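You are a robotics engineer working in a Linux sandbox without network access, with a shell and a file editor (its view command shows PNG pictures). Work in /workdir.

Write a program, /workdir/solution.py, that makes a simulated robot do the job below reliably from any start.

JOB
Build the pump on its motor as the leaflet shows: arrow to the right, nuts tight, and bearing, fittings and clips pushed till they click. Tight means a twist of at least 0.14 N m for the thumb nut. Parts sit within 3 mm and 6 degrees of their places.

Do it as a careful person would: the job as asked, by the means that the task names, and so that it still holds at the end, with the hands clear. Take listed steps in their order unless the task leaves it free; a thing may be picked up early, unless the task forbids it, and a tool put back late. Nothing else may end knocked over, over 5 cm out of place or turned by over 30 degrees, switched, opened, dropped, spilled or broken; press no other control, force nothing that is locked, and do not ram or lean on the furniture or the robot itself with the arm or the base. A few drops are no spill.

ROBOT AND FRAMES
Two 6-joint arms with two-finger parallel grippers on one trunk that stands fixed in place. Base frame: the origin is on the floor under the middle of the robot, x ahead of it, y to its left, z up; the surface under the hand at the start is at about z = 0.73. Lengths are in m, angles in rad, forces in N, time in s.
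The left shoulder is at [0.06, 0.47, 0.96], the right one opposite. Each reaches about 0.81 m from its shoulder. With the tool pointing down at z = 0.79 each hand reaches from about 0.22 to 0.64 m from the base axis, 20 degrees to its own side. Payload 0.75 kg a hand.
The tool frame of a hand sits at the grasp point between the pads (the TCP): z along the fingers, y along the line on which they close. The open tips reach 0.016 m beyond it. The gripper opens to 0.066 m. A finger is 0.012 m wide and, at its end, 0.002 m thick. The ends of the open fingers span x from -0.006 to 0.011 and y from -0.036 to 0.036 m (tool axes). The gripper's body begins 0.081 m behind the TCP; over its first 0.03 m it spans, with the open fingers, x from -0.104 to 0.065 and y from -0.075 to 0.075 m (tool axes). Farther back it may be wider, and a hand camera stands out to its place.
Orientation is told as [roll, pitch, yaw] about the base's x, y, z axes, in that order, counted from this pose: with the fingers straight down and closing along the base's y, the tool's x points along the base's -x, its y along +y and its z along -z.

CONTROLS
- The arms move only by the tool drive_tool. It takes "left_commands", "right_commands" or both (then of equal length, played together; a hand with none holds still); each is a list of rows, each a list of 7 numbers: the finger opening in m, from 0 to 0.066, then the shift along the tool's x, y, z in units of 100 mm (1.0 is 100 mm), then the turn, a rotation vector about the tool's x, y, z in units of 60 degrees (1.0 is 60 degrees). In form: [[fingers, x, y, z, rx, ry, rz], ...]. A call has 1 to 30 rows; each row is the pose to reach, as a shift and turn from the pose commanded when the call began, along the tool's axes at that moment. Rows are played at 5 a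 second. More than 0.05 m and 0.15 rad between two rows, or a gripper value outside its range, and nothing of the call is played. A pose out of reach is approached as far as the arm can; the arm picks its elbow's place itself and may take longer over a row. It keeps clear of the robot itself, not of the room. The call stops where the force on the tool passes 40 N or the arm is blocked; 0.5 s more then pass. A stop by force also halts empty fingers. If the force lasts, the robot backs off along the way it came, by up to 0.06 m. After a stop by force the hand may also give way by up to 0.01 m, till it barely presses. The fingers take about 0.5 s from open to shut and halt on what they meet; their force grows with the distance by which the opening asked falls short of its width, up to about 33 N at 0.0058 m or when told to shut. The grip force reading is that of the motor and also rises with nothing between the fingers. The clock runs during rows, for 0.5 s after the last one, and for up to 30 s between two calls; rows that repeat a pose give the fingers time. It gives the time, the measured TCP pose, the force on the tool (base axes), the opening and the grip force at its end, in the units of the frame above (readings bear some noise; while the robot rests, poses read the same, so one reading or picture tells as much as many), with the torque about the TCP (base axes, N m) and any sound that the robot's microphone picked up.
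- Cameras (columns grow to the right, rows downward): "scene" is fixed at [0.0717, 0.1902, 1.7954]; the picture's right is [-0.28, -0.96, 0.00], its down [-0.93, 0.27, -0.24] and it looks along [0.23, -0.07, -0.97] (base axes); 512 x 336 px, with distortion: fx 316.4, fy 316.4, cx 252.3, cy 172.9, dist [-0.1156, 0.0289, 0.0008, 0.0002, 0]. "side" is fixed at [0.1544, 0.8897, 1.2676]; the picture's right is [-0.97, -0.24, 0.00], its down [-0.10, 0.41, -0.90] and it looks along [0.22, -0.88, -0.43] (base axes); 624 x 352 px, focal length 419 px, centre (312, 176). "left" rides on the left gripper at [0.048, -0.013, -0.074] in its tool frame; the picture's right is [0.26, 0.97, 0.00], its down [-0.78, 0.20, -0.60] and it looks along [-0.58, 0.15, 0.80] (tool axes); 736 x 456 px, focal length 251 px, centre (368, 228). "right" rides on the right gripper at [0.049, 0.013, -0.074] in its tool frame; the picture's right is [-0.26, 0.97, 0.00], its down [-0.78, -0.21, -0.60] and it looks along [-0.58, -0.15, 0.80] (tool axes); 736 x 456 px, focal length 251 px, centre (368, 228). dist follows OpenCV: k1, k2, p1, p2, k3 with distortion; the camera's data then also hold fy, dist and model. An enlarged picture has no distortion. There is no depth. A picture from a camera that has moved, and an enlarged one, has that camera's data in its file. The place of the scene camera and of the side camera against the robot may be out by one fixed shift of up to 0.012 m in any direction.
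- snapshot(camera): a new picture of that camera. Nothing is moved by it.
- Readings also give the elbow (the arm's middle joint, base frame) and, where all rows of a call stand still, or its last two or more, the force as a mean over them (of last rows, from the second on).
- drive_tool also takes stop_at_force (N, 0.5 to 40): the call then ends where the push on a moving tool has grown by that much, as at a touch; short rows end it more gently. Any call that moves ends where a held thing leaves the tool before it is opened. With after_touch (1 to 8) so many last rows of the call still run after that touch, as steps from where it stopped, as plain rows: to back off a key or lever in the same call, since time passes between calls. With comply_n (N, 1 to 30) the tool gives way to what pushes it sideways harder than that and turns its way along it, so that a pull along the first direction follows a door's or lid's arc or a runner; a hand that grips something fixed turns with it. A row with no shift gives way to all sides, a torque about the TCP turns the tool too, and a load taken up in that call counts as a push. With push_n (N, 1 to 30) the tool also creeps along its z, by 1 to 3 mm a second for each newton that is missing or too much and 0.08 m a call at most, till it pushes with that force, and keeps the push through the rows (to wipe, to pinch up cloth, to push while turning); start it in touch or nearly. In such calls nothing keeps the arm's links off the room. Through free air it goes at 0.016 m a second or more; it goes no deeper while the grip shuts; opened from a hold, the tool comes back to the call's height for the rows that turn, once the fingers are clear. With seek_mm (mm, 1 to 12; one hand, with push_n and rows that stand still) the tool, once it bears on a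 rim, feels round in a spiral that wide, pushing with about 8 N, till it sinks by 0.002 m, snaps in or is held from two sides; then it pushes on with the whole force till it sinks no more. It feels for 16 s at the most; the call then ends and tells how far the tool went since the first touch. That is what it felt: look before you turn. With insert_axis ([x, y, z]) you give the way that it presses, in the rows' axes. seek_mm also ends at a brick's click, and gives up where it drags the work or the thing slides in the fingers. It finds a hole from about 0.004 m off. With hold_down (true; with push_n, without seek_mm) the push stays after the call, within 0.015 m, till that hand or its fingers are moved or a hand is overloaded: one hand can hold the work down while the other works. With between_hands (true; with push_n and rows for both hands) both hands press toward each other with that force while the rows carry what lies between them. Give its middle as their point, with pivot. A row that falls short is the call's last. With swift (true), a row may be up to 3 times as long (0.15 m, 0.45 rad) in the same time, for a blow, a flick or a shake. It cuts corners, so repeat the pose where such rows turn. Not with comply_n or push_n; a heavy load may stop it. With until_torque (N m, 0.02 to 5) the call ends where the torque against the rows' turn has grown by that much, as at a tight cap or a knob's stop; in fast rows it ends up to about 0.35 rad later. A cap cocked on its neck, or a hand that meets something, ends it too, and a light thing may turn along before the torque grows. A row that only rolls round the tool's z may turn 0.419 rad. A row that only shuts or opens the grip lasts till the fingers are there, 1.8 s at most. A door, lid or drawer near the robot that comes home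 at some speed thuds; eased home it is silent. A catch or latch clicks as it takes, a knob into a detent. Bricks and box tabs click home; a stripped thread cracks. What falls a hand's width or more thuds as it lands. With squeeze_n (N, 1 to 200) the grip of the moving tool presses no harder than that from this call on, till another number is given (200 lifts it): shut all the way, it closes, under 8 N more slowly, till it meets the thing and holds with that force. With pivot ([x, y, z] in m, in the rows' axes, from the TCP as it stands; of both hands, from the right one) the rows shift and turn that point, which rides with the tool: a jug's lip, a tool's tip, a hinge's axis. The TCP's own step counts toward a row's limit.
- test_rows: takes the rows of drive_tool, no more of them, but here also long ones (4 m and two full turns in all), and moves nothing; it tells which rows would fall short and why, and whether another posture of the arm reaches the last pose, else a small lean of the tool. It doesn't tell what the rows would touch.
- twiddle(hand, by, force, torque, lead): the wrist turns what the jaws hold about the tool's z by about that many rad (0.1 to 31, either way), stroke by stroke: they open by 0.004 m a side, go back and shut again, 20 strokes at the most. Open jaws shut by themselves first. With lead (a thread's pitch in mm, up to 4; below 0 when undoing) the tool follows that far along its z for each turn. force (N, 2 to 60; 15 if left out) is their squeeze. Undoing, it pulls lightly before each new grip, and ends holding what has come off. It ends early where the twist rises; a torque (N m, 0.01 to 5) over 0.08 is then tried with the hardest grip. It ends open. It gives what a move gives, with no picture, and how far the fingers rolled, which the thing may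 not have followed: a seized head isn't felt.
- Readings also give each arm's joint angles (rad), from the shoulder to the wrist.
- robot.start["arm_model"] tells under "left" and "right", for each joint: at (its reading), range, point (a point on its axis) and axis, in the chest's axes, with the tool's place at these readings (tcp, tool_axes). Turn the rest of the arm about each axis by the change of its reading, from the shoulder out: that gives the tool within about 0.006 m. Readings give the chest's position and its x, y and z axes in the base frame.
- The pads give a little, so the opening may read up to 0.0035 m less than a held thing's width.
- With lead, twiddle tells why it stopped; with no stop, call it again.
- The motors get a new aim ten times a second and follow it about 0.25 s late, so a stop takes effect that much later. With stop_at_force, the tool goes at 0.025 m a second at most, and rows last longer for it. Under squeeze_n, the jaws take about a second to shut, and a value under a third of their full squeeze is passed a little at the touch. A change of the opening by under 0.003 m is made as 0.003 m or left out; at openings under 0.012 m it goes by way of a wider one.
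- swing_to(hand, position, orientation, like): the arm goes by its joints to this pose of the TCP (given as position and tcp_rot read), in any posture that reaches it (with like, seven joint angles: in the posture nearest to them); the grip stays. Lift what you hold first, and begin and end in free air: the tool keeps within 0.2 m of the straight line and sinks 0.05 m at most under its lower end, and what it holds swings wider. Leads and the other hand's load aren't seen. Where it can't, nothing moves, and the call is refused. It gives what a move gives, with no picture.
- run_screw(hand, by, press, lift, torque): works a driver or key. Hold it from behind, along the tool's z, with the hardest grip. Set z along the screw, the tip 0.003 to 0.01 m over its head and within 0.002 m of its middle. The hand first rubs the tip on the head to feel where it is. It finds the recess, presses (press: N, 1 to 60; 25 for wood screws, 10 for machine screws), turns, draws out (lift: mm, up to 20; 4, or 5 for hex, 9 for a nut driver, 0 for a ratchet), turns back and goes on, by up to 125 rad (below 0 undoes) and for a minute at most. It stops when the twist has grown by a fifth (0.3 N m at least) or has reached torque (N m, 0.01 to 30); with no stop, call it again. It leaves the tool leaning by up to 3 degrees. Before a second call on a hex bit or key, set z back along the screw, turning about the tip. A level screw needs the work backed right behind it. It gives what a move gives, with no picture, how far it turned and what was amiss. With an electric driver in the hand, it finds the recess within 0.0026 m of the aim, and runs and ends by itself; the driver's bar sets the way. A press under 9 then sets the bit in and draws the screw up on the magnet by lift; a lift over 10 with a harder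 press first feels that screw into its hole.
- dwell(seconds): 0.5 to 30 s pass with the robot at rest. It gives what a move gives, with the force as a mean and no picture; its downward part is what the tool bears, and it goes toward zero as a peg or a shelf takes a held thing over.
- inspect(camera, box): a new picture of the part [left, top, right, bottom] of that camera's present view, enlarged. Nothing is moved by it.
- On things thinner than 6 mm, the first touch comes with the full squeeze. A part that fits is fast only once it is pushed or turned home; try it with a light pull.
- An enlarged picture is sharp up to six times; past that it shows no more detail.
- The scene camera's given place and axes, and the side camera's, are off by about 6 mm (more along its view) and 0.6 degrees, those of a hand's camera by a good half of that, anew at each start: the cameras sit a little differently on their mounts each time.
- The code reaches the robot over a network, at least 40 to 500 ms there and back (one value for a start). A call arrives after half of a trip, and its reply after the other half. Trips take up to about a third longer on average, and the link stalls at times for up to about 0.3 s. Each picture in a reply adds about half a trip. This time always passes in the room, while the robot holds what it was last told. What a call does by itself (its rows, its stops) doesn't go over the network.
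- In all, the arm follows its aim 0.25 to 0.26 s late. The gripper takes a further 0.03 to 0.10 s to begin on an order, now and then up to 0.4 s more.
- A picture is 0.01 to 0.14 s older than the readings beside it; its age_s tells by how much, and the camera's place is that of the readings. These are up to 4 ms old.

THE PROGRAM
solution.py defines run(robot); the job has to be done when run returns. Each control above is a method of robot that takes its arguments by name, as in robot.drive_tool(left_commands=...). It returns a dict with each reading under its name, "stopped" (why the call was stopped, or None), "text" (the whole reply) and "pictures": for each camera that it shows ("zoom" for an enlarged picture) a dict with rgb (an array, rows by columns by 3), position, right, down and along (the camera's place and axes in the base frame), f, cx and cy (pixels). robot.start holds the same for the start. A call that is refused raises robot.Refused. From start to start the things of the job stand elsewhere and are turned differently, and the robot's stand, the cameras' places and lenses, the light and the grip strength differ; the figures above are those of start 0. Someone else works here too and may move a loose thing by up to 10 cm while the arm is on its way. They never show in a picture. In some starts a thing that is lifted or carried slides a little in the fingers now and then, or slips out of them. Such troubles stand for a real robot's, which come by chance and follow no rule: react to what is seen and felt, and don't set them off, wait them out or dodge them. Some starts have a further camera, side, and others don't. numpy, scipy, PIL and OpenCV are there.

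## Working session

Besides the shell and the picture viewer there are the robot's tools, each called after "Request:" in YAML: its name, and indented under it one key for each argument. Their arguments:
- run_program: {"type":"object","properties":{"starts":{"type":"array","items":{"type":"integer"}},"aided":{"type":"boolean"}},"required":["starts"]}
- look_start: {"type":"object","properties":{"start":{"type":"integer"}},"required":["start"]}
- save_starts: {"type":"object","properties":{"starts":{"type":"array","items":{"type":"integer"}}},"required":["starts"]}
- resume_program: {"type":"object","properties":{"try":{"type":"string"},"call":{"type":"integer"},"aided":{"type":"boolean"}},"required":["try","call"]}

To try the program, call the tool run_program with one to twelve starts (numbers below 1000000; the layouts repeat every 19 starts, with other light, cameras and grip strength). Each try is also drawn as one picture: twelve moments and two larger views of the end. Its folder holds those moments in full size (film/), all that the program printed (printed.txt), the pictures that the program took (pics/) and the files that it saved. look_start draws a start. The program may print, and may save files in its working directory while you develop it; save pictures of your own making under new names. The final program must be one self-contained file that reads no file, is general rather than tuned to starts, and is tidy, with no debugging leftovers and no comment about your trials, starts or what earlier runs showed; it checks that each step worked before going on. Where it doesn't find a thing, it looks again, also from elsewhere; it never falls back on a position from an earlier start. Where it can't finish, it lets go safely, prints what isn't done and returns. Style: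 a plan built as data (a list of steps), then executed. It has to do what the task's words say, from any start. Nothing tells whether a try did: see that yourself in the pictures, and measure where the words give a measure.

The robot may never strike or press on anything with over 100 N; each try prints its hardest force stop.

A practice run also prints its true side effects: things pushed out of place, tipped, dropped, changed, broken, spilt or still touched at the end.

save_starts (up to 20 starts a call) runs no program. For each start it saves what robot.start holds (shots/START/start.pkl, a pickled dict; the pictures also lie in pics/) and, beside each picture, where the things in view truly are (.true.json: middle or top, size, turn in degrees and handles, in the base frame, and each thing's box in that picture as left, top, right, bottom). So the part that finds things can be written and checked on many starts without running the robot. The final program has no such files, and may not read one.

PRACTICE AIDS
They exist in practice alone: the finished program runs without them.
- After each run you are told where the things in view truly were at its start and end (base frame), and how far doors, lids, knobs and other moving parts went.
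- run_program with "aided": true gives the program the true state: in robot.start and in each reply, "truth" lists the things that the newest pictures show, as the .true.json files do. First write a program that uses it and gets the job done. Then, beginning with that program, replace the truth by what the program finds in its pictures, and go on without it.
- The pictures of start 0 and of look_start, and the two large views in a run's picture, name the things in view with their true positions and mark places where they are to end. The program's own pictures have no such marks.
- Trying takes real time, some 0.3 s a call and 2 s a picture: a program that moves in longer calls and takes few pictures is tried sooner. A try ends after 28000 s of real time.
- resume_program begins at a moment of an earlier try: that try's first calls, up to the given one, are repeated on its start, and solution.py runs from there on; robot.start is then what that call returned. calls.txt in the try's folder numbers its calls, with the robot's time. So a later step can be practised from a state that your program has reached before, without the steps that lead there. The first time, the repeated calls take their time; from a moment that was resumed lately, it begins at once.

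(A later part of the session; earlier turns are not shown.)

```bash
cd /workdir; cat src/l_join.py
```

```text
# ---------------------------------------------------------------- joining parts

CHECK_LOOKS = [(0, 0.6, 0.17), (0.7, 0.5, 0.17), (-0.7, 0.5, 0.17)]
PUSHES, STIR = (7, 12, 16, 20, 24, 28, 32), 0.4
ENTERED = 0.003
TRIES = [(0, 0), (0, 0), (0, 0), (1.3, 0), (-1.3, 0), (0, 1.2), (0, -1.2), (2.6, 0), (-2.6, 0)]


class Step:
    """A part of the pump: how it is joined, its seat on its parent, over what length it slides in and with what
    play (all in mm), and by how many degrees it may be turned in its seat."""

    def __init__(self, name, kind, joint, parent, seat, entry, play, axes=None, turned=(0,)):
        self.name, self.kind, self.joint, self.parent = name, kind, joint, parent
        self.seats = [frame(axes, np.multiply(seat, MM)) @ turn(angle * DEG * Z) for angle in turned]
        self.entry, self.play = entry * MM, play * MM


class Joint:
    """The work on a part that is laid into its seat. Poses are in the motor's frame; every part goes in against
    its own z."""

    short = 0.0

    def __init__(self, shop, step):
        self.shop, self.eyes, self.step, self.kind = shop, shop.eyes, step, step.kind
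        self.places = (self.eyes.built[step.parent].pose if step.parent else np.eye(4)) @ np.array(step.seats)
        self.seat = self.place = self.places[0]
        self.lead = max(step.entry + 0.015, (STUD_TOP + 0.01 - self.seat[2, 3]) * self.seat[2, 2])
        self.arm = min(shop.arms, key=lambda arm: norm((arm.tool() - self.world())[:3, 3]))
        self.inside, self.withdrawals, self.adoptions = step.name in self.eyes.built, 0, 0

    def world(self, distance=0.0, aside=(0, 0)):
        """The part's pose so far before its seat, in the base frame."""
        return self.shop.errors.motor() @ self.seat @ shift(*aside, distance)

    def tool(self, distance, aside=(0, 0)):
        return self.world(distance, aside) @ inv(self.arm.held.pose)

    def miss(self):
        """The step from the seat to the held part, in the seat's axes."""
        return gap(self.kind.twin(inv(self.world()) @ self.arm.tool() @ self.arm.held.pose, np.eye(4)), np.eye(4))

    def look(self):
        """Sees the held part and the pump in one picture; gives the miss."""
        arm = self.arm
        view = self.eyes.pump_top(arm, self.kind, inv(self.shop.errors.motor()) @ arm.tool() @ arm.held.pose)
        if not self.eyes.see_load(arm, view) and (self.kind.squash or not self.inside):
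            raise Setback(f"the {self.step.name} can't be made out in the fingers")
        self.eyes.see_pump(arm, view, guide=self.step.parent)
        log("   J", (self.miss() * KK).round(1), "F", arm.force.round(), tr(self.shop, self.kind.name.split()[-1], .83))
        return self.miss()

    def work(self):
        """Goes through the step, from wherever it has got to."""
        if self.kind.is_plate and not self.inside and self.adoptions < 3:
            self.adopt()
        if not self.inside:
            self.fetch()
            self.shop.go(self.arm, self.tool(self.lead))
            with self.shop.bench.attempt(self.tool(self.short)):
                self.hover()
                self.enter()
        if self.arm.held:
            self.drive()
            self.release()
        self.finish()

    def recover(self):
        """Lets go of a part that has entered its seat or sticks there. Any other is drawn back, and every second
        time put down to be taken anew."""
        if not self.inside:
            self.shop.regain()
        self.arm = arm = self.shop.holder() or self.arm
        if arm.held and not self.inside and norm(self.miss()[:3]) < self.lead + 0.01:
            back = moved(arm.tool(), self.world()[:3, 2] * (self.lead - self.miss()[2]))
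            self.inside = bool(arm.glide(within_reach(arm, back), 0.005, free=False)) and self.miss()[2] < self.lead / 2
            self.withdrawals += 1
            if not self.inside and self.withdrawals % 2 == 0:
                self.shop.set_aside(arm)
        if arm.held and self.inside:
            self.release()

    def adopt(self):
        """Goes on with a plate that has slipped on to the studs; one that hangs there is pushed on its high side."""
        for thing in self.shop.bench.of_kind(self.kind):
            pose = self.kind.twin(inv(self.shop.errors.motor()) @ thing.pose, self.place)
            miss, rise = gap(pose, self.place), pose[2, :2]
            if norm(miss[:2]) < 0.005 and miss[2] < self.step.entry - ENTERED and abs(miss[5]) < 4 * DEG:
                self.shop.bench.things.remove(thing)
                self.eyes.list_part(self.step.name, Thing(self.kind, pose))
                self.inside, self.adoptions = True, self.adoptions + 1
                if miss[2] > 0.004:
                    self.push((4, 4, 4), aside=0.016 * unit(rise) * (norm(rise) > 5 * DEG))
                self.eyes.list_part(self.step.name, Thing(self.kind, self.place))

    def fetch(self):
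        self.arm, pose = self.shop.fetch(self.kind, self.places @ shift(z=self.short), self.world()[:3, 2] * self.lead)
        self.place = min(self.places, key=lambda place: norm(gap(self.kind.twin(place, pose), pose)[3:]))
        self.seat = self.kind.twin(self.place, pose)

    def hover(self):
        """Holds the part where its way in begins."""
        for _ in range(4):
            if norm(self.look()[:2]) < 0.003:
                return
            self.arm.glide(self.tool(self.lead))
        raise Setback(f"the {self.step.name} can't be held over its place")

    def line_up(self, aside):
        for _ in range(4):
            self.arm.friction.doubt()
            self.arm.glide(self.tool(self.step.entry + 0.005, aside), 0.006)
            miss = self.look()
            if norm(miss[:2] - aside) < 1.3 * self.step.play and norm(miss[3:]) < self.step.play / self.kind.radius:
                return

    def asides(self):
        """Where to try the part round its seat: mostly along the camera's view, where sight is least sure."""
        along = unit(apply(inv(self.world()) @ self.arm.tool(), self.arm.camera[:3, 3])[:2])
        return self.step.play * np.array(TRIES) @ np.array([along, (-along[1], along[0])])

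    def enter(self):
        """Tries the part in its seat's mouth, against the last miss and a little to one side, till it goes in."""
        step, trim = self.step, np.zeros(2)
        for aside in self.asides():
            self.line_up(aside)
            for beyond in (0.005, 0.008, 0.012):
                self.arm.glide(self.tool(step.entry - beyond, aside + trim), 0.003, free=False)
                miss = self.look()
                depth = step.entry - miss[2] - 0.5 * self.kind.radius * norm(miss[3:5])
                if depth > ENTERED:
                    self.inside = True
                    return
                if beyond > 0.005 and (self.kind.is_plate or depth < 0.001):
                    break
            trim = np.clip(trim + 0.6 * (aside - miss[:2]), -0.003, 0.003)
        raise Setback(f"the {step.name} doesn't go in")

    def lean(self, force):
        """Pushes on the held part, with the hand as it has to stand for the seat."""
        arm = self.arm
        return arm.press(-force * self.world()[:3, 2], (arm.tool() @ arm.held.pose)[:3, 3], self.tool(self.miss()[2]),
                         STIR * self.kind.is_plate)

    def drive(self):
        """Slides the part on to its seat."""
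        if self.miss()[2] > 0.02:
            self.arm.glide(self.tool(0.011), 0.006, free=False)
            self.look()
        self.arm.glide(self.tool(-0.001), 0.003, free=False)
        for force in (4, 8, 10):
            if self.look()[2] < 0.0015:
                break
            self.lean(force)

    def release(self):
        """Opens the fingers while they still push a little, so as not to draw the part out again."""
        arm = self.arm
        arm.ease(0.4)
        self.shop.let_go(arm)
        self.eyes.list_part(self.step.name, Thing(self.kind, self.place))
        arm.glide(raised(arm.tool(), 0.03))

    def check(self):
        """Lists the part where it is seen, from elsewhere if need be; gives its distance from the seat."""
        name = self.step.name
        for arm, look in [(self.arm, None), *((arm, look) for look in CHECK_LOOKS for arm in self.shop.arms)]:
            if look:
                self.shop.look_at(arm, self.world()[:3, 3], *look)
            seen = self.eyes.see_built(arm, name, self.step.parent)
            if seen is not None:
                miss = gap(inv(self.place) @ seen, np.eye(4))
                log("   CHECK", name, miss * KK)
                step = (*np.clip(miss[:2], -0.0008, 0.0008), miss[2] * (miss[2] > 0.0015), 0, 0, miss[5])
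                self.eyes.list_part(name, Thing(self.kind, self.place @ moved(np.eye(4), step)))
                return miss[2]
        self.eyes.list_part(name, None)
        self.inside = False
        self.shop.search_pump(self.kind)
        raise Setback(f"the {name} isn't seen in its place")

    def push(self, forces, done=lambda: False, aside=(0, 0)):
        """Pushes the part on with the fingertips, harder and harder."""
        shop, motor = self.shop, self.shop.errors.motor
        choice = Place(shop.bench, shop.arms, self.kind, [motor() @ self.eyes.built[self.step.name].pose @ shift(*aside)],
                       0.02 * self.world()[:3, 2], PICK_PLAY, grasps=self.kind.pushes).choice()
        if choice is None:
            raise Setback(f"no hand can push the {self.step.name}")
        arm, grasp, pose = choice[0], choice[1], inv(motor()) @ choice[2]
        self.arm = arm
        log("   PUSH", arm.side, grasp.lean / DEG, grasp.width)

        def tool(distance):
            return motor() @ pose @ shift(z=distance) @ inv(grasp.pose)

        def look():
            self.eyes.see_pump(arm, self.eyes.pump_top(arm, self.kind, pose), guide=self.step.parent)
            return apply(inv(motor() @ pose) @ arm.tool(), grasp.tip) - apply(inv(grasp.pose), grasp.tip)
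        arm.grip(grasp.width + PICK_PLAY)
        shop.go(arm, tool(self.lead))
        miss = look()
        for distance in (0.003, 0.001, 0.001, 0.001):
            arm.friction.doubt()
            arm.glide(tool(distance), 0.006)
            miss = look()
            log("   tip", miss * 1000)
            if norm(miss[:2]) < 0.0012 and miss[2] < 0.004:
                break
        self.eyes.distrust(self.step.name)
        arm.grip(grasp.width)
        arm.glide(tool(-0.005), 0.002, free=False)
        miss = look()
        for force in forces:
            if arm.press(-force * self.world()[:3, 2], apply(arm.tool(), grasp.tip), tool(miss[2]),
                         STIR * self.kind.is_plate) or done():
                break
            miss = look()
            log("   pushed", force, miss * 1000)
            if norm(miss[:2]) > 0.005:
                break
        arm.ease()
        arm.grip(grasp.width + PICK_PLAY)
        arm.glide(tool(0.025))

    def finish(self):
        if self.check() > 0.002:
            self.push((4, 8, 14))
            if self.check() > 0.0025:
                raise Setback(f"the {self.step.name} stands proud of its seat")


class Pressing(Joint):
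    """A snug part with no room for the fingers beside it: it is set into its bore and pushed home from above."""

    short, loose = 0.003, False

    def drive(self):
        self.loose = True

    def finish(self):
        if self.loose:
            self.check()
            self.push((4, 8))
            self.loose = False
        super().finish()


class Draping(Joint):
    """The fingertips reach below the soft sheet, so it is let go a little above its seat."""

    short = 0.005

    def drive(self):
        self.arm.glide(self.tool(self.step.entry - 0.018), 0.004, free=False)
        self.look()
        for _ in range(3):
            hold = self.arm.held.pose
            short = max(0.007 - apply(inv(hold), TIP)[2] + 0.005 * abs(hold[0, 2]), 0) + 0.002
            self.arm.glide(self.tool(short), 0.005, free=False)
            if self.look()[2] < short + 0.002:
                break


class Clicking(Joint):
    """A part that is pushed till it is heard to click."""

    def __init__(self, shop, step):
        super().__init__(shop, step)
        self.clicks = self.heard()
        self.forces = PUSHES[:-2] if self.seat[2, 2] > 0.5 else PUSHES

    def heard(self):
        return sum(arm.clicks for arm in self.shop.arms)

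    def clicked(self):
        return self.heard() > self.clicks

    def drive(self):
        """Leans harder and harder on the part, till it clicks or the fingers slide on it. One that lies level might
        fall out unclicked, so it gets the whole force while it is held."""
        arm = self.arm
        arm.glide(self.tool(-0.001), 0.003, free=False)
        limit = arm.tool()[:3, 3] @ self.world()[:3, 2] - max(self.look()[2], 0) - 0.006
        for force in itertools.takewhile(lambda _: not self.clicked(), self.forces):
            self.lean(force)
            log("   leant", force)
            if self.clicked() or arm.tool()[:3, 3] @ self.world()[:3, 2] < limit:
                return
            if self.look()[2] > self.step.entry - ENTERED:
                self.inside, self.forces = False, [more for more in self.forces if more > force] or [force]
                raise Setback(f"the {self.step.name} has been drawn out again")

    def finish(self):
        self.check()
        if not self.clicked():
            self.push(PUSHES, self.clicked)
            self.check()
        if not self.clicked():
            raise Setback(f"the {self.step.name} doesn't click")
```

```bash
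cd /workdir; cat src/k_work.py; cat src/m_screw.py src/n_plan.py
```

```text
# ---------------------------------------------------------------- looking round, picking up and putting down

PICK_PLAY, RELEASE_PLAY = 0.010, 0.005
HOVER, DARING = 0.06, 0.005
MOTOR_LOOKS = [(0, 0.45, 0.3), (0.6, 0.4, 0.24), (-0.6, 0.4, 0.24), (0, 0.75, 0.23), (1.2, 0.2, 0.24), (0, 0.45, 0.22)]
TABLE_LOOKS = [(0.42, 0.1, 0.3), (0.3, 0.12, 0), (0.3, 0.2, -0.3), (0.3, 0.42, 0), (0.42, 0.42, 0.3)]


class Workshop:
    """The two arms, their eyes and the table, with the moves that all steps share."""

    def __init__(self, robot):
        self.robot, self.errors = robot, Errors()
        self.arms = [Arm(robot, side, self.errors) for side in HANDS]
        self.eyes = Eyes(self.errors)
        self.bench = Bench(self.eyes)
        self.chance = np.random.default_rng(0)

    def parked(self, arm):
        return norm(arm.tool()[:3, 3] - PARKED[arm.side]) < 0.04

    def park(self, arm):
        if not self.parked(arm):
            travel(self.bench, arm, frame(FINGERS_DOWN, PARKED[arm.side]))

    def go(self, arm, tool):
        self.park(self.arms[arm is self.arms[0]])
        travel(self.bench, arm, within_reach(arm, tool))

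    def look_at(self, arm, point, yaw=0.0, lean=0.45, distance=0.22):
        """Brings the hand's camera to bear on the point, turned by `yaw` from the way the shoulder sees it."""
        axes = leaning(heading(point - arm.linkage.shoulder) + yaw * arm.outward, lean)
        ray = axes @ arm.camera[:3, :3] @ unit([0, -0.42, 1])
        self.go(arm, frame(axes, point - ray * distance - axes @ arm.camera[:3, 3]))

    def look_round(self, arm, point):
        """Scans the table round the point from above."""
        self.look_at(arm, np.append(point[:2], TABLE), lean=0.1, distance=0.33)
        arm.grip(WIDEST)
        self.bench.scan(arm)

    def calibrate(self):
        """Finds the fingers, the motor and the leaflet, and with them the errors of both arms."""
        for arm in self.arms:
            if arm.linkage.slack(arm.tool()) < 0.008:
                arm.unbend(PARKED[arm.side])
            self.park(arm)
            self.eyes.find_fingers(arm)
            arm.grip(WIDEST)
        for arm, y in itertools.product(self.arms, (0.05, 0.16, -0.04)):
            self.go(arm, frame(FINGERS_DOWN, (0.37, y * arm.outward, 1.06)))
            found = self.eyes.spot_motor(arm)
            if found is not None:
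                break
        else:
            raise Setback("the motor can't be found")
        self.errors.motor_guess = shift(*found[:2, 3], MOTOR_FOOT)
        glances = []
        for arm in self.arms:
            good = 0
            for look in MOTOR_LOOKS * 2:
                if good < len(MOTOR_LOOKS):
                    self.look_at(arm, apply(self.errors.motor(), 0.08 * Z), *look)
                    good += self.eyes.see_pump(arm, rough=good < 2).good
            if good < 3:
                raise Setback(f"the {arm.side} camera can't make out the motor")
            for y in (-0.05, 0.15):
                self.go(arm, frame(leaning(-0.26 * arm.outward, 0.7), (0.44, found[1, 3] + y * arm.outward, 1.04)))
                glances.append(self.bench.glance(arm))
        self.bench.find_leaflet(glances)

    def survey(self, wanted=None):
        """Looks over the table, from other places each time, or just till it finds a thing of the wanted kind."""
        for arm in sorted(self.arms, key=lambda arm: abs(arm.tool()[1, 3])):
            for x, y, lean in TABLE_LOOKS:
                stray = self.chance.uniform(-1, 1, 3) * (0.06, 0.1, 0.5) * (wanted is not None)
                self.go(arm, frame(leaning(stray[2] - 0.26 * arm.outward, lean),
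                                   (x + stray[0], y * arm.outward + stray[1], 1.04)))
                self.bench.scan(arm)
                if self.bench.of_kind(wanted):
                    return
        if wanted is None:
            self.bench.nearest = min([self.bench.nearest, *(thing.middle()[0] for thing in self.bench.things)])

    def search_pump(self, kind):
        """Looks with either hand for a part that has come to lie on the pump."""
        for arm in sorted(self.arms, key=self.parked):
            self.look_at(arm, apply(self.errors.motor(), 0.15 * Z), self.chance.uniform(-0.5, 0.5), 0.2, 0.2)
            if self.bench.search_pump(arm, kind):
                return

    def choose(self, kind, seats, lift):
        """The next carry for a part of this kind on its way to one of the seats."""
        for search in (self.survey, self.search_pump):
            if not self.bench.of_kind(kind):
                self.bench.fallen = kind
                search(kind)
        things = [thing for thing in self.bench.of_kind(kind) if thing.is_perched()] or self.bench.of_kind(kind)
        if not things:
            for thing in self.bench.things:
                thing.sure = False
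            raise Impasse(f"no {kind.name} can be found")
        poses = [self.bench.resting(thing) for thing in things]
        source = Place(self.bench, self.arms, kind, poses, HOVER * Z, PICK_PLAY, things)
        seat = Place(self.bench, self.arms, kind, seats, lift, RELEASE_PLAY, final=True)
        leg = first_leg(source, seat)
        if leg is None or leg.cost > RELAY_COST:
            relays = Place(self.bench, self.arms, kind, relay_poses(self.bench, kind), HOVER * Z, PICK_PLAY)
            leg = first_leg(source, seat, relays)
        leg = leg or self.makeshift(things[0], poses[0])
        log("LEG", kind.name, leg.arm.side, round(leg.grasp.lean / DEG), leg.rest is None or leg.rest[:3, 2:].T,
            round(leg.cost, 2), leg.thing.middle() * 1000, leg.daring)
        return leg

    def makeshift(self, thing, pose):
        """A way to get an ill-placed thing out at all, though the hand may brush what is beside it."""
        choice = Place(self.bench, self.arms, thing.kind, [pose], HOVER * Z, PICK_PLAY, [thing],
                       thing.kind.makeshifts, daring=DARING).choice()
        if choice is None:
            self.bench.things.remove(thing)
            raise Impasse(f"there is no way to take the {thing.kind.name}")
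        return Leg(*choice, thing, daring=DARING)

    def reach_round(self, leg):
        """Brings the open fingers round the thing; gives how far it is off their middle."""
        arm, thing, kind = leg.arm, leg.thing, leg.thing.kind
        hold = inv(self.bench.resting(thing)) @ leg.pick
        self.go(arm, raised(leg.pick, HOVER))
        arm.grip(leg.grasp.width + PICK_PLAY)
        self.bench.scan(arm, around=thing.middle(), radius=0.15)
        if thing not in self.bench.things:
            self.look_round(arm, thing.middle())
            raise Setback(f"the {kind.name} has been moved")
        self.bench.see(arm, thing)
        if self.bench.clearance(arm, thing.pose @ hold, arm.opening, self.bench.obstacles(thing)) < -0.002 - leg.daring:
            raise Setback(f"something is in the way of the {kind.name}")
        for height in (0.025, 0, 0, 0):
            if arm.glide(raised(thing.pose @ hold, height)):
                raise Setback(f"the hand was stopped on its way to the {kind.name}")
            self.bench.see(arm, thing, 0.002)
            miss = apply(inv(arm.tool()) @ thing.pose @ hold, TIP) - TIP
            log("   miss", miss * 1000)
            if np.all(np.abs(miss) < (0.0015, 0.002, 0.0012)) or not height and norm(miss) > 0.012:
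                break
        if np.any(np.abs(miss) > 0.004):
            raise Setback(f"the fingers don't get round the {kind.name}")
        return miss[1] + leg.grasp.tip[1]

    def pick(self, leg):
        arm, thing, kind = leg.arm, leg.thing, leg.thing.kind
        with self.bench.attempt(leg.pick):
            aside = self.reach_round(leg)
        pose = kind.twin(inv(arm.tool()) @ thing.pose, leg.grasp.pose)
        gentle = leg.grasp.width - kind.squash if kind.squash else 0
        arm.grip(gentle - 0.008 * thing.is_perched())
        log("   grip", arm.opening)
        self.bench.things.remove(thing)
        arm.carry(Thing(kind, shift(y=-aside) @ pose, leg.grasp.width))
        arm.glide(raised(arm.tool(), max(MOTOR_FOOT + STUD_TOP + 0.03 - thing.middle()[2], 0.04)
                         if thing.is_perched() else 0.04))
        if thing.is_perched():
            arm.grip(gentle)
        if not self.eyes.see_load(arm):
            raise Setback(f"the {kind.name} can't be made out in the fingers")
        log("   held", gap(arm.held.pose, pose) * KK, gap(arm.held.pose, leg.grasp.pose) * KK)

    def let_go(self, arm, play=RELEASE_PLAY):
        arm.grip(arm.held.width + play)
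        held = arm.held
        arm.carry(None)
        return Thing(held.kind, arm.tool() @ held.pose)

    def put_down(self, arm, pose):
        self.go(arm, raised(pose @ inv(arm.held.pose), 0.03))
        self.eyes.see_load(arm)
        arm.glide(raised(pose @ inv(arm.held.pose), -0.0005), 0.005, free=False)
        self.bench.enter(self.let_go(arm, PICK_PLAY))
        arm.glide(raised(arm.tool(), HOVER))

    def holder(self):
        return next((arm for arm in self.arms if arm.held), None)

    def stance(self, arm, poses, lift, play):
        """The best of the poses for the held part, turned as suits the hand; None if none will do."""
        choice = Place(self.bench, [arm], arm.held.kind, poses, lift, play, grasps=[arm.held],
                       daring=0.0018).choice()
        return None if choice is None else choice[2]

    def set_aside(self, arm):
        """Puts the held part on a free spot; from a little above it, if the fingers stand out below the part, and
        at worst just as it is held."""
        poses = relay_poses(self.bench, arm.held.kind)
        for height in (0, 0.005, 0.012, 0.025):
            pose = self.stance(arm, raised(poses, height), HOVER * Z, PICK_PLAY)
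            if pose is not None:
                return self.put_down(arm, pose)
        depth = max(TIP[2], apply(arm.held.pose, arm.held.kind.vertices)[:, 2].max())
        return self.put_down(arm, frame(FINGERS_DOWN, (*poses[0][:2, 3], TABLE + depth + 0.003)) @ arm.held.pose)

    def fetch(self, kind, seats, lift):
        """Gets a part into a hand in a grasp that suits a seat on the motor; gives that hand and that seat."""
        for _ in range(5):
            if not self.holder():
                leg = self.choose(kind, self.errors.motor() @ seats, lift)
                self.pick(leg)
                if leg.rest is not None:
                    self.put_down(leg.arm, leg.rest)
                    continue
            arm = self.holder()
            pose = self.stance(arm, self.errors.motor() @ seats, lift, RELEASE_PLAY)
            if pose is not None:
                return arm, inv(self.errors.motor()) @ pose
            self.set_aside(arm)
        raise Setback(f"the {kind.name} doesn't come to hand the right way")

    def regain(self):
        """After a setback: takes any push off the hands, and looks below one that has lost its part. What can't
        be made out in the fingers may be gone too, and is put down first."""
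        for arm in self.arms:
            arm.ease()
            if arm.has_lost() or arm.held and arm.held.unseen > 1:
                kind, last = arm.held.kind, apply(arm.tool(), arm.held.middle())
                (self.let_go if arm.has_lost() else self.set_aside)(arm)
                self.bench.fallen = kind
                self.look_round(arm, last)
                if norm((last - self.errors.motor()[:3, 3])[:2]) < 0.07:
                    self.search_pump(kind)

    def trouble_with(self, action):
        """Runs the action; gives the trouble that it met, if any."""
        try:
            action()
        except (*TROUBLES, self.robot.Refused) as trouble:
            setback(self, trouble)
            return trouble
        return None

    def persist(self, action, remedy=None, patience=10):
        """Repeats the action, with the remedy after each setback, till it goes through."""
        while trouble := self.trouble_with(action):
            self.trouble_with(remedy or self.regain)
            patience -= getattr(trouble, "weight", 1)
            if patience <= 0:
                raise Setback(str(trouble))

    def stand_down(self):
        """Puts down what a hand still holds and takes both hands out of the way."""
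        if self.holder():
            self.set_aside(self.holder())
        for arm in self.arms:
            self.park(arm)
# ---------------------------------------------------------------- turning a nut

STROKE_STEP = 7 * DEG
STROKE_HOLDS = [Grasp(KNURL, lean * DEG).pose for lean in range(0, 43, 6)]
STROKE_OPENING = 0.03
PITCH, TURNS = 0.0008, 6.0
TIGHT, WRIST_FRICTION = 0.14, 0.025


class Turning(Joint):
    """The work on a thumb nut: strokes about its stud, which the hand makes at a lean where it must."""

    turns = TURNS

    def height(self):
        return PITCH * max(TURNS - self.turns, 0)

    def at(self, hold, angles, sunk=0.0):
        """The tool's poses for a hold on the nut, so far clockwise."""
        return self.world(self.height() - sunk) @ np.array([turn(-angle * Z) for angle in angles]) @ inv(hold)

    def passable(self, arm, hold, angles):
        """Which of the angles the arm can turn to with this hold, each from the one before it."""
        tools, obstacles = self.at(hold, angles), self.shop.bench.obstacles()
        free = (discomfort(arm, tools) < 2.2) & (arm.linkage.slack(tools) > 0.012)
        free[1:] &= ~(np.abs(np.diff(arm.posture_for(tools), axis=0)).max(axis=1) > 3 * STROKE_STEP)
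        free[free] = [self.shop.bench.clearance(arm, tool, STROKE_OPENING, obstacles) > 0.002 for tool in tools[free]]
        return free

    def sweep(self, arm, hold):
        """The angles of the longest stroke that the arm can make with this hold."""
        angles = np.arange(-2 * np.pi, 2 * np.pi, STROKE_STEP)
        free = self.passable(arm, hold, angles)
        runs = [list(run) for good, run in itertools.groupby(range(len(angles)), free.__getitem__) if good]
        return angles[max(runs, key=len, default=[])]

    def swing(self, hold, angles):
        """Turns the hand through the angles; it bears down on the nut till the thread must have taken."""
        tools = self.at(hold, angles, 0.004 * (self.turns < 1))
        self.turns += len(angles) * STROKE_STEP / (2 * np.pi)
        stopped = self.arm.follow(self.arm.posture_for(tools), free=False, settle=0)
        log("   twist", round(self.turns, 2), round(self.twist(), 3), self.arm.force, tr(self.shop)[-4:])
        return stopped

    def twist(self):
        """The torque with which the nut holds back the hand, from the wrist's last joint."""
        arm, axis = self.arm, self.arm.tool()[:3, 2]
        return arm.torque @ axis / (self.world()[:3, 2] @ axis) - WRIST_FRICTION

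    def fetch(self):
        super().fetch()
        self.turns = 0.0
        angles = self.sweep(self.arm, self.arm.held.pose)
        if len(angles) > 1:
            self.seat = self.seat @ turn(-angles[1] * Z)

    def drive(self):
        """Starts the nut on its thread, as far as the hand can turn it in the grasp that brought it, and watches
        that it stays on the stud."""
        hold, angles = self.arm.held.pose, np.arange(0, 2 * np.pi, STROKE_STEP)
        angles = angles[1:][np.logical_and.accumulate(self.passable(self.arm, hold, angles)[1:])]
        self.lean(4)
        for first in range(0, len(angles), 12):
            self.swing(hold, angles[first:first + 12])
            miss = self.look()
            if norm(miss[:2]) > 0.0038 or miss[2] > self.step.entry - 0.001:
                self.inside = False
                raise Setback(f"the {self.step.name} has come off its stud")

    def take(self, hold, angle):
        """Shuts the fingers on the nut where a stroke begins."""
        arm = self.arm
        self.eyes.list_part(self.step.name, Thing(self.kind, self.place @ shift(z=self.height())))
        for _ in range(3):
            self.eyes.see_pump(arm, self.eyes.pump_top(arm, self.kind, self.place))
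            tool = self.at(hold, [angle])[0]
            if norm(gap(arm.tool(), tool)[:3]) < 0.0025:
                break
            arm.friction.doubt()
            arm.glide(tool)
        arm.grip(0)
        if arm.opening < 0.015:
            raise Setback(f"the fingers don't find the {self.step.name}")

    def stroke(self, hold, angles):
        """One stroke and the way back; gives the twists that were read once the nut held back."""
        arm, done, twists, stopped = self.arm, 1, [], None
        self.take(hold, angles[0])
        while done < len(angles) and len(twists) < 3 and not stopped:
            part = angles[done:done + (2 if twists else 12 if self.turns < TURNS - 0.6 else 4)]
            done += len(part)
            stopped = self.swing(hold, part)
            if not stopped and (twists or self.twist() > 0.1 and self.turns > TURNS - 1):
                twists.append(self.twist())
                if twists[-1] > 2 * TIGHT or norm(arm.force) > 20:
                    break
        arm.grip(STROKE_OPENING)
        if stopped:
            arm.glide(raised(arm.tool(), 0.02))
        if arm.follow(arm.posture_for(self.at(hold, angles[:done][::-1], -0.02 * bool(stopped))), settle=1):
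            raise Setback(f"the hand was stopped beside the {self.step.name}")
        return twists

    def finish(self):
        """Turns the nut till two strokes out of three have read the twist that is asked for."""
        if self.turns < TURNS:
            self.check()
        self.arm, hold, angles = max(((arm, hold, self.sweep(arm, hold)) for arm in self.shop.arms for hold in STROKE_HOLDS),
                                     key=lambda way: len(way[2]) * abs(way[1][2, 2]))
        log("   STROKES", self.arm.side, np.arccos(-hold[2, 2]) / DEG, len(angles))
        if len(angles) < 5:
            raise Setback(f"no hand can turn the {self.step.name}")
        self.arm.grip(STROKE_OPENING)
        self.shop.go(self.arm, raised(self.at(hold, angles[:1])[0], 0.025))
        twists, limit = [], max(self.turns, TURNS) + 2.5
        while sum(twist >= TIGHT for twist in twists[-3:]) < 2:
            if self.turns > limit:
                raise Setback(f"the {self.step.name} doesn't get tight")
            twists.append(max(self.stroke(hold, angles), default=0))
        self.arm.glide(raised(self.arm.tool(), 0.025))
        log("   TIGHT", np.round(twists, 3), self.turns)
        if self.check() > 0.003:
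            raise Setback(f"the {self.step.name} stands proud of the cover")
# ---------------------------------------------------------------- the plan

CARTRIDGES = [Step(f"cartridge {k + 1}", CARTRIDGE, Pressing, "valve plate", (*bore, 4), 8, 0.9)
              for k, bore in enumerate(BORES[[0, 1, 3, 2]])]
NUTS = [Step(f"thumb nut {k + 1}", NUT, Turning, None, (*STUDS[stud], 158), 9, 0.8)
        for k, stud in enumerate((0, 2, 1, 3))]

# A step that comes up a second time goes over a part that its neighbours may have loosened.
PLAN = [
    Step("bearing", BEARING, Clicking, None, (0, 0, 90), 11, 0.8),
    Step("bearing housing", HOUSING, Joint, None, (0, 0, 90), 77, 1.1),
    Step("diaphragm", DIAPHRAGM, Draping, None, (0, 0, 105), 55, 1.1),
    Step("valve plate", VALVE_PLATE, Joint, None, (0, 0, 116), 51, 1.1),
    *CARTRIDGES,
    *CARTRIDGES[:-1],
    Step("cover", COVER, Joint, None, (0, 0, 128), 39, 1.1, rot(-90 * DEG * Z)),
    *NUTS,
    *NUTS,
    *(Step(f"fitting {k + 1}", FITTING, Clicking, "cover", (30 * s, 0, 15), 10, 0.7, align(Z, s * X), (0, 30))
      for k, s in enumerate((1, -1))),
    *(Step(f"clip {k + 1}", CLIP, Clicking, "cover", (40 * s, 0, 6), 13, 0.5, rot(90 * DEG * Z))
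      for k, s in enumerate((1, -1))),
]


def run(robot):
    shop, waiting = Workshop(robot), list(PLAN)
    try:
        shop.persist(shop.calibrate)
        shop.persist(shop.survey)
        while waiting:
            joint = waiting[0].joint(shop, waiting[0])
            shop.persist(joint.work, joint.recover)
            print(f"Fitted: {waiting.pop(0).name}")
    except Setback as trouble:
        print(f"Stopped, as {trouble}. Not done: {', '.join(step.name for step in waiting)}")
    try:
        shop.persist(shop.stand_down, patience=3)
    except Setback as trouble:
        print(f"The hands aren't clear, as {trouble}")
```

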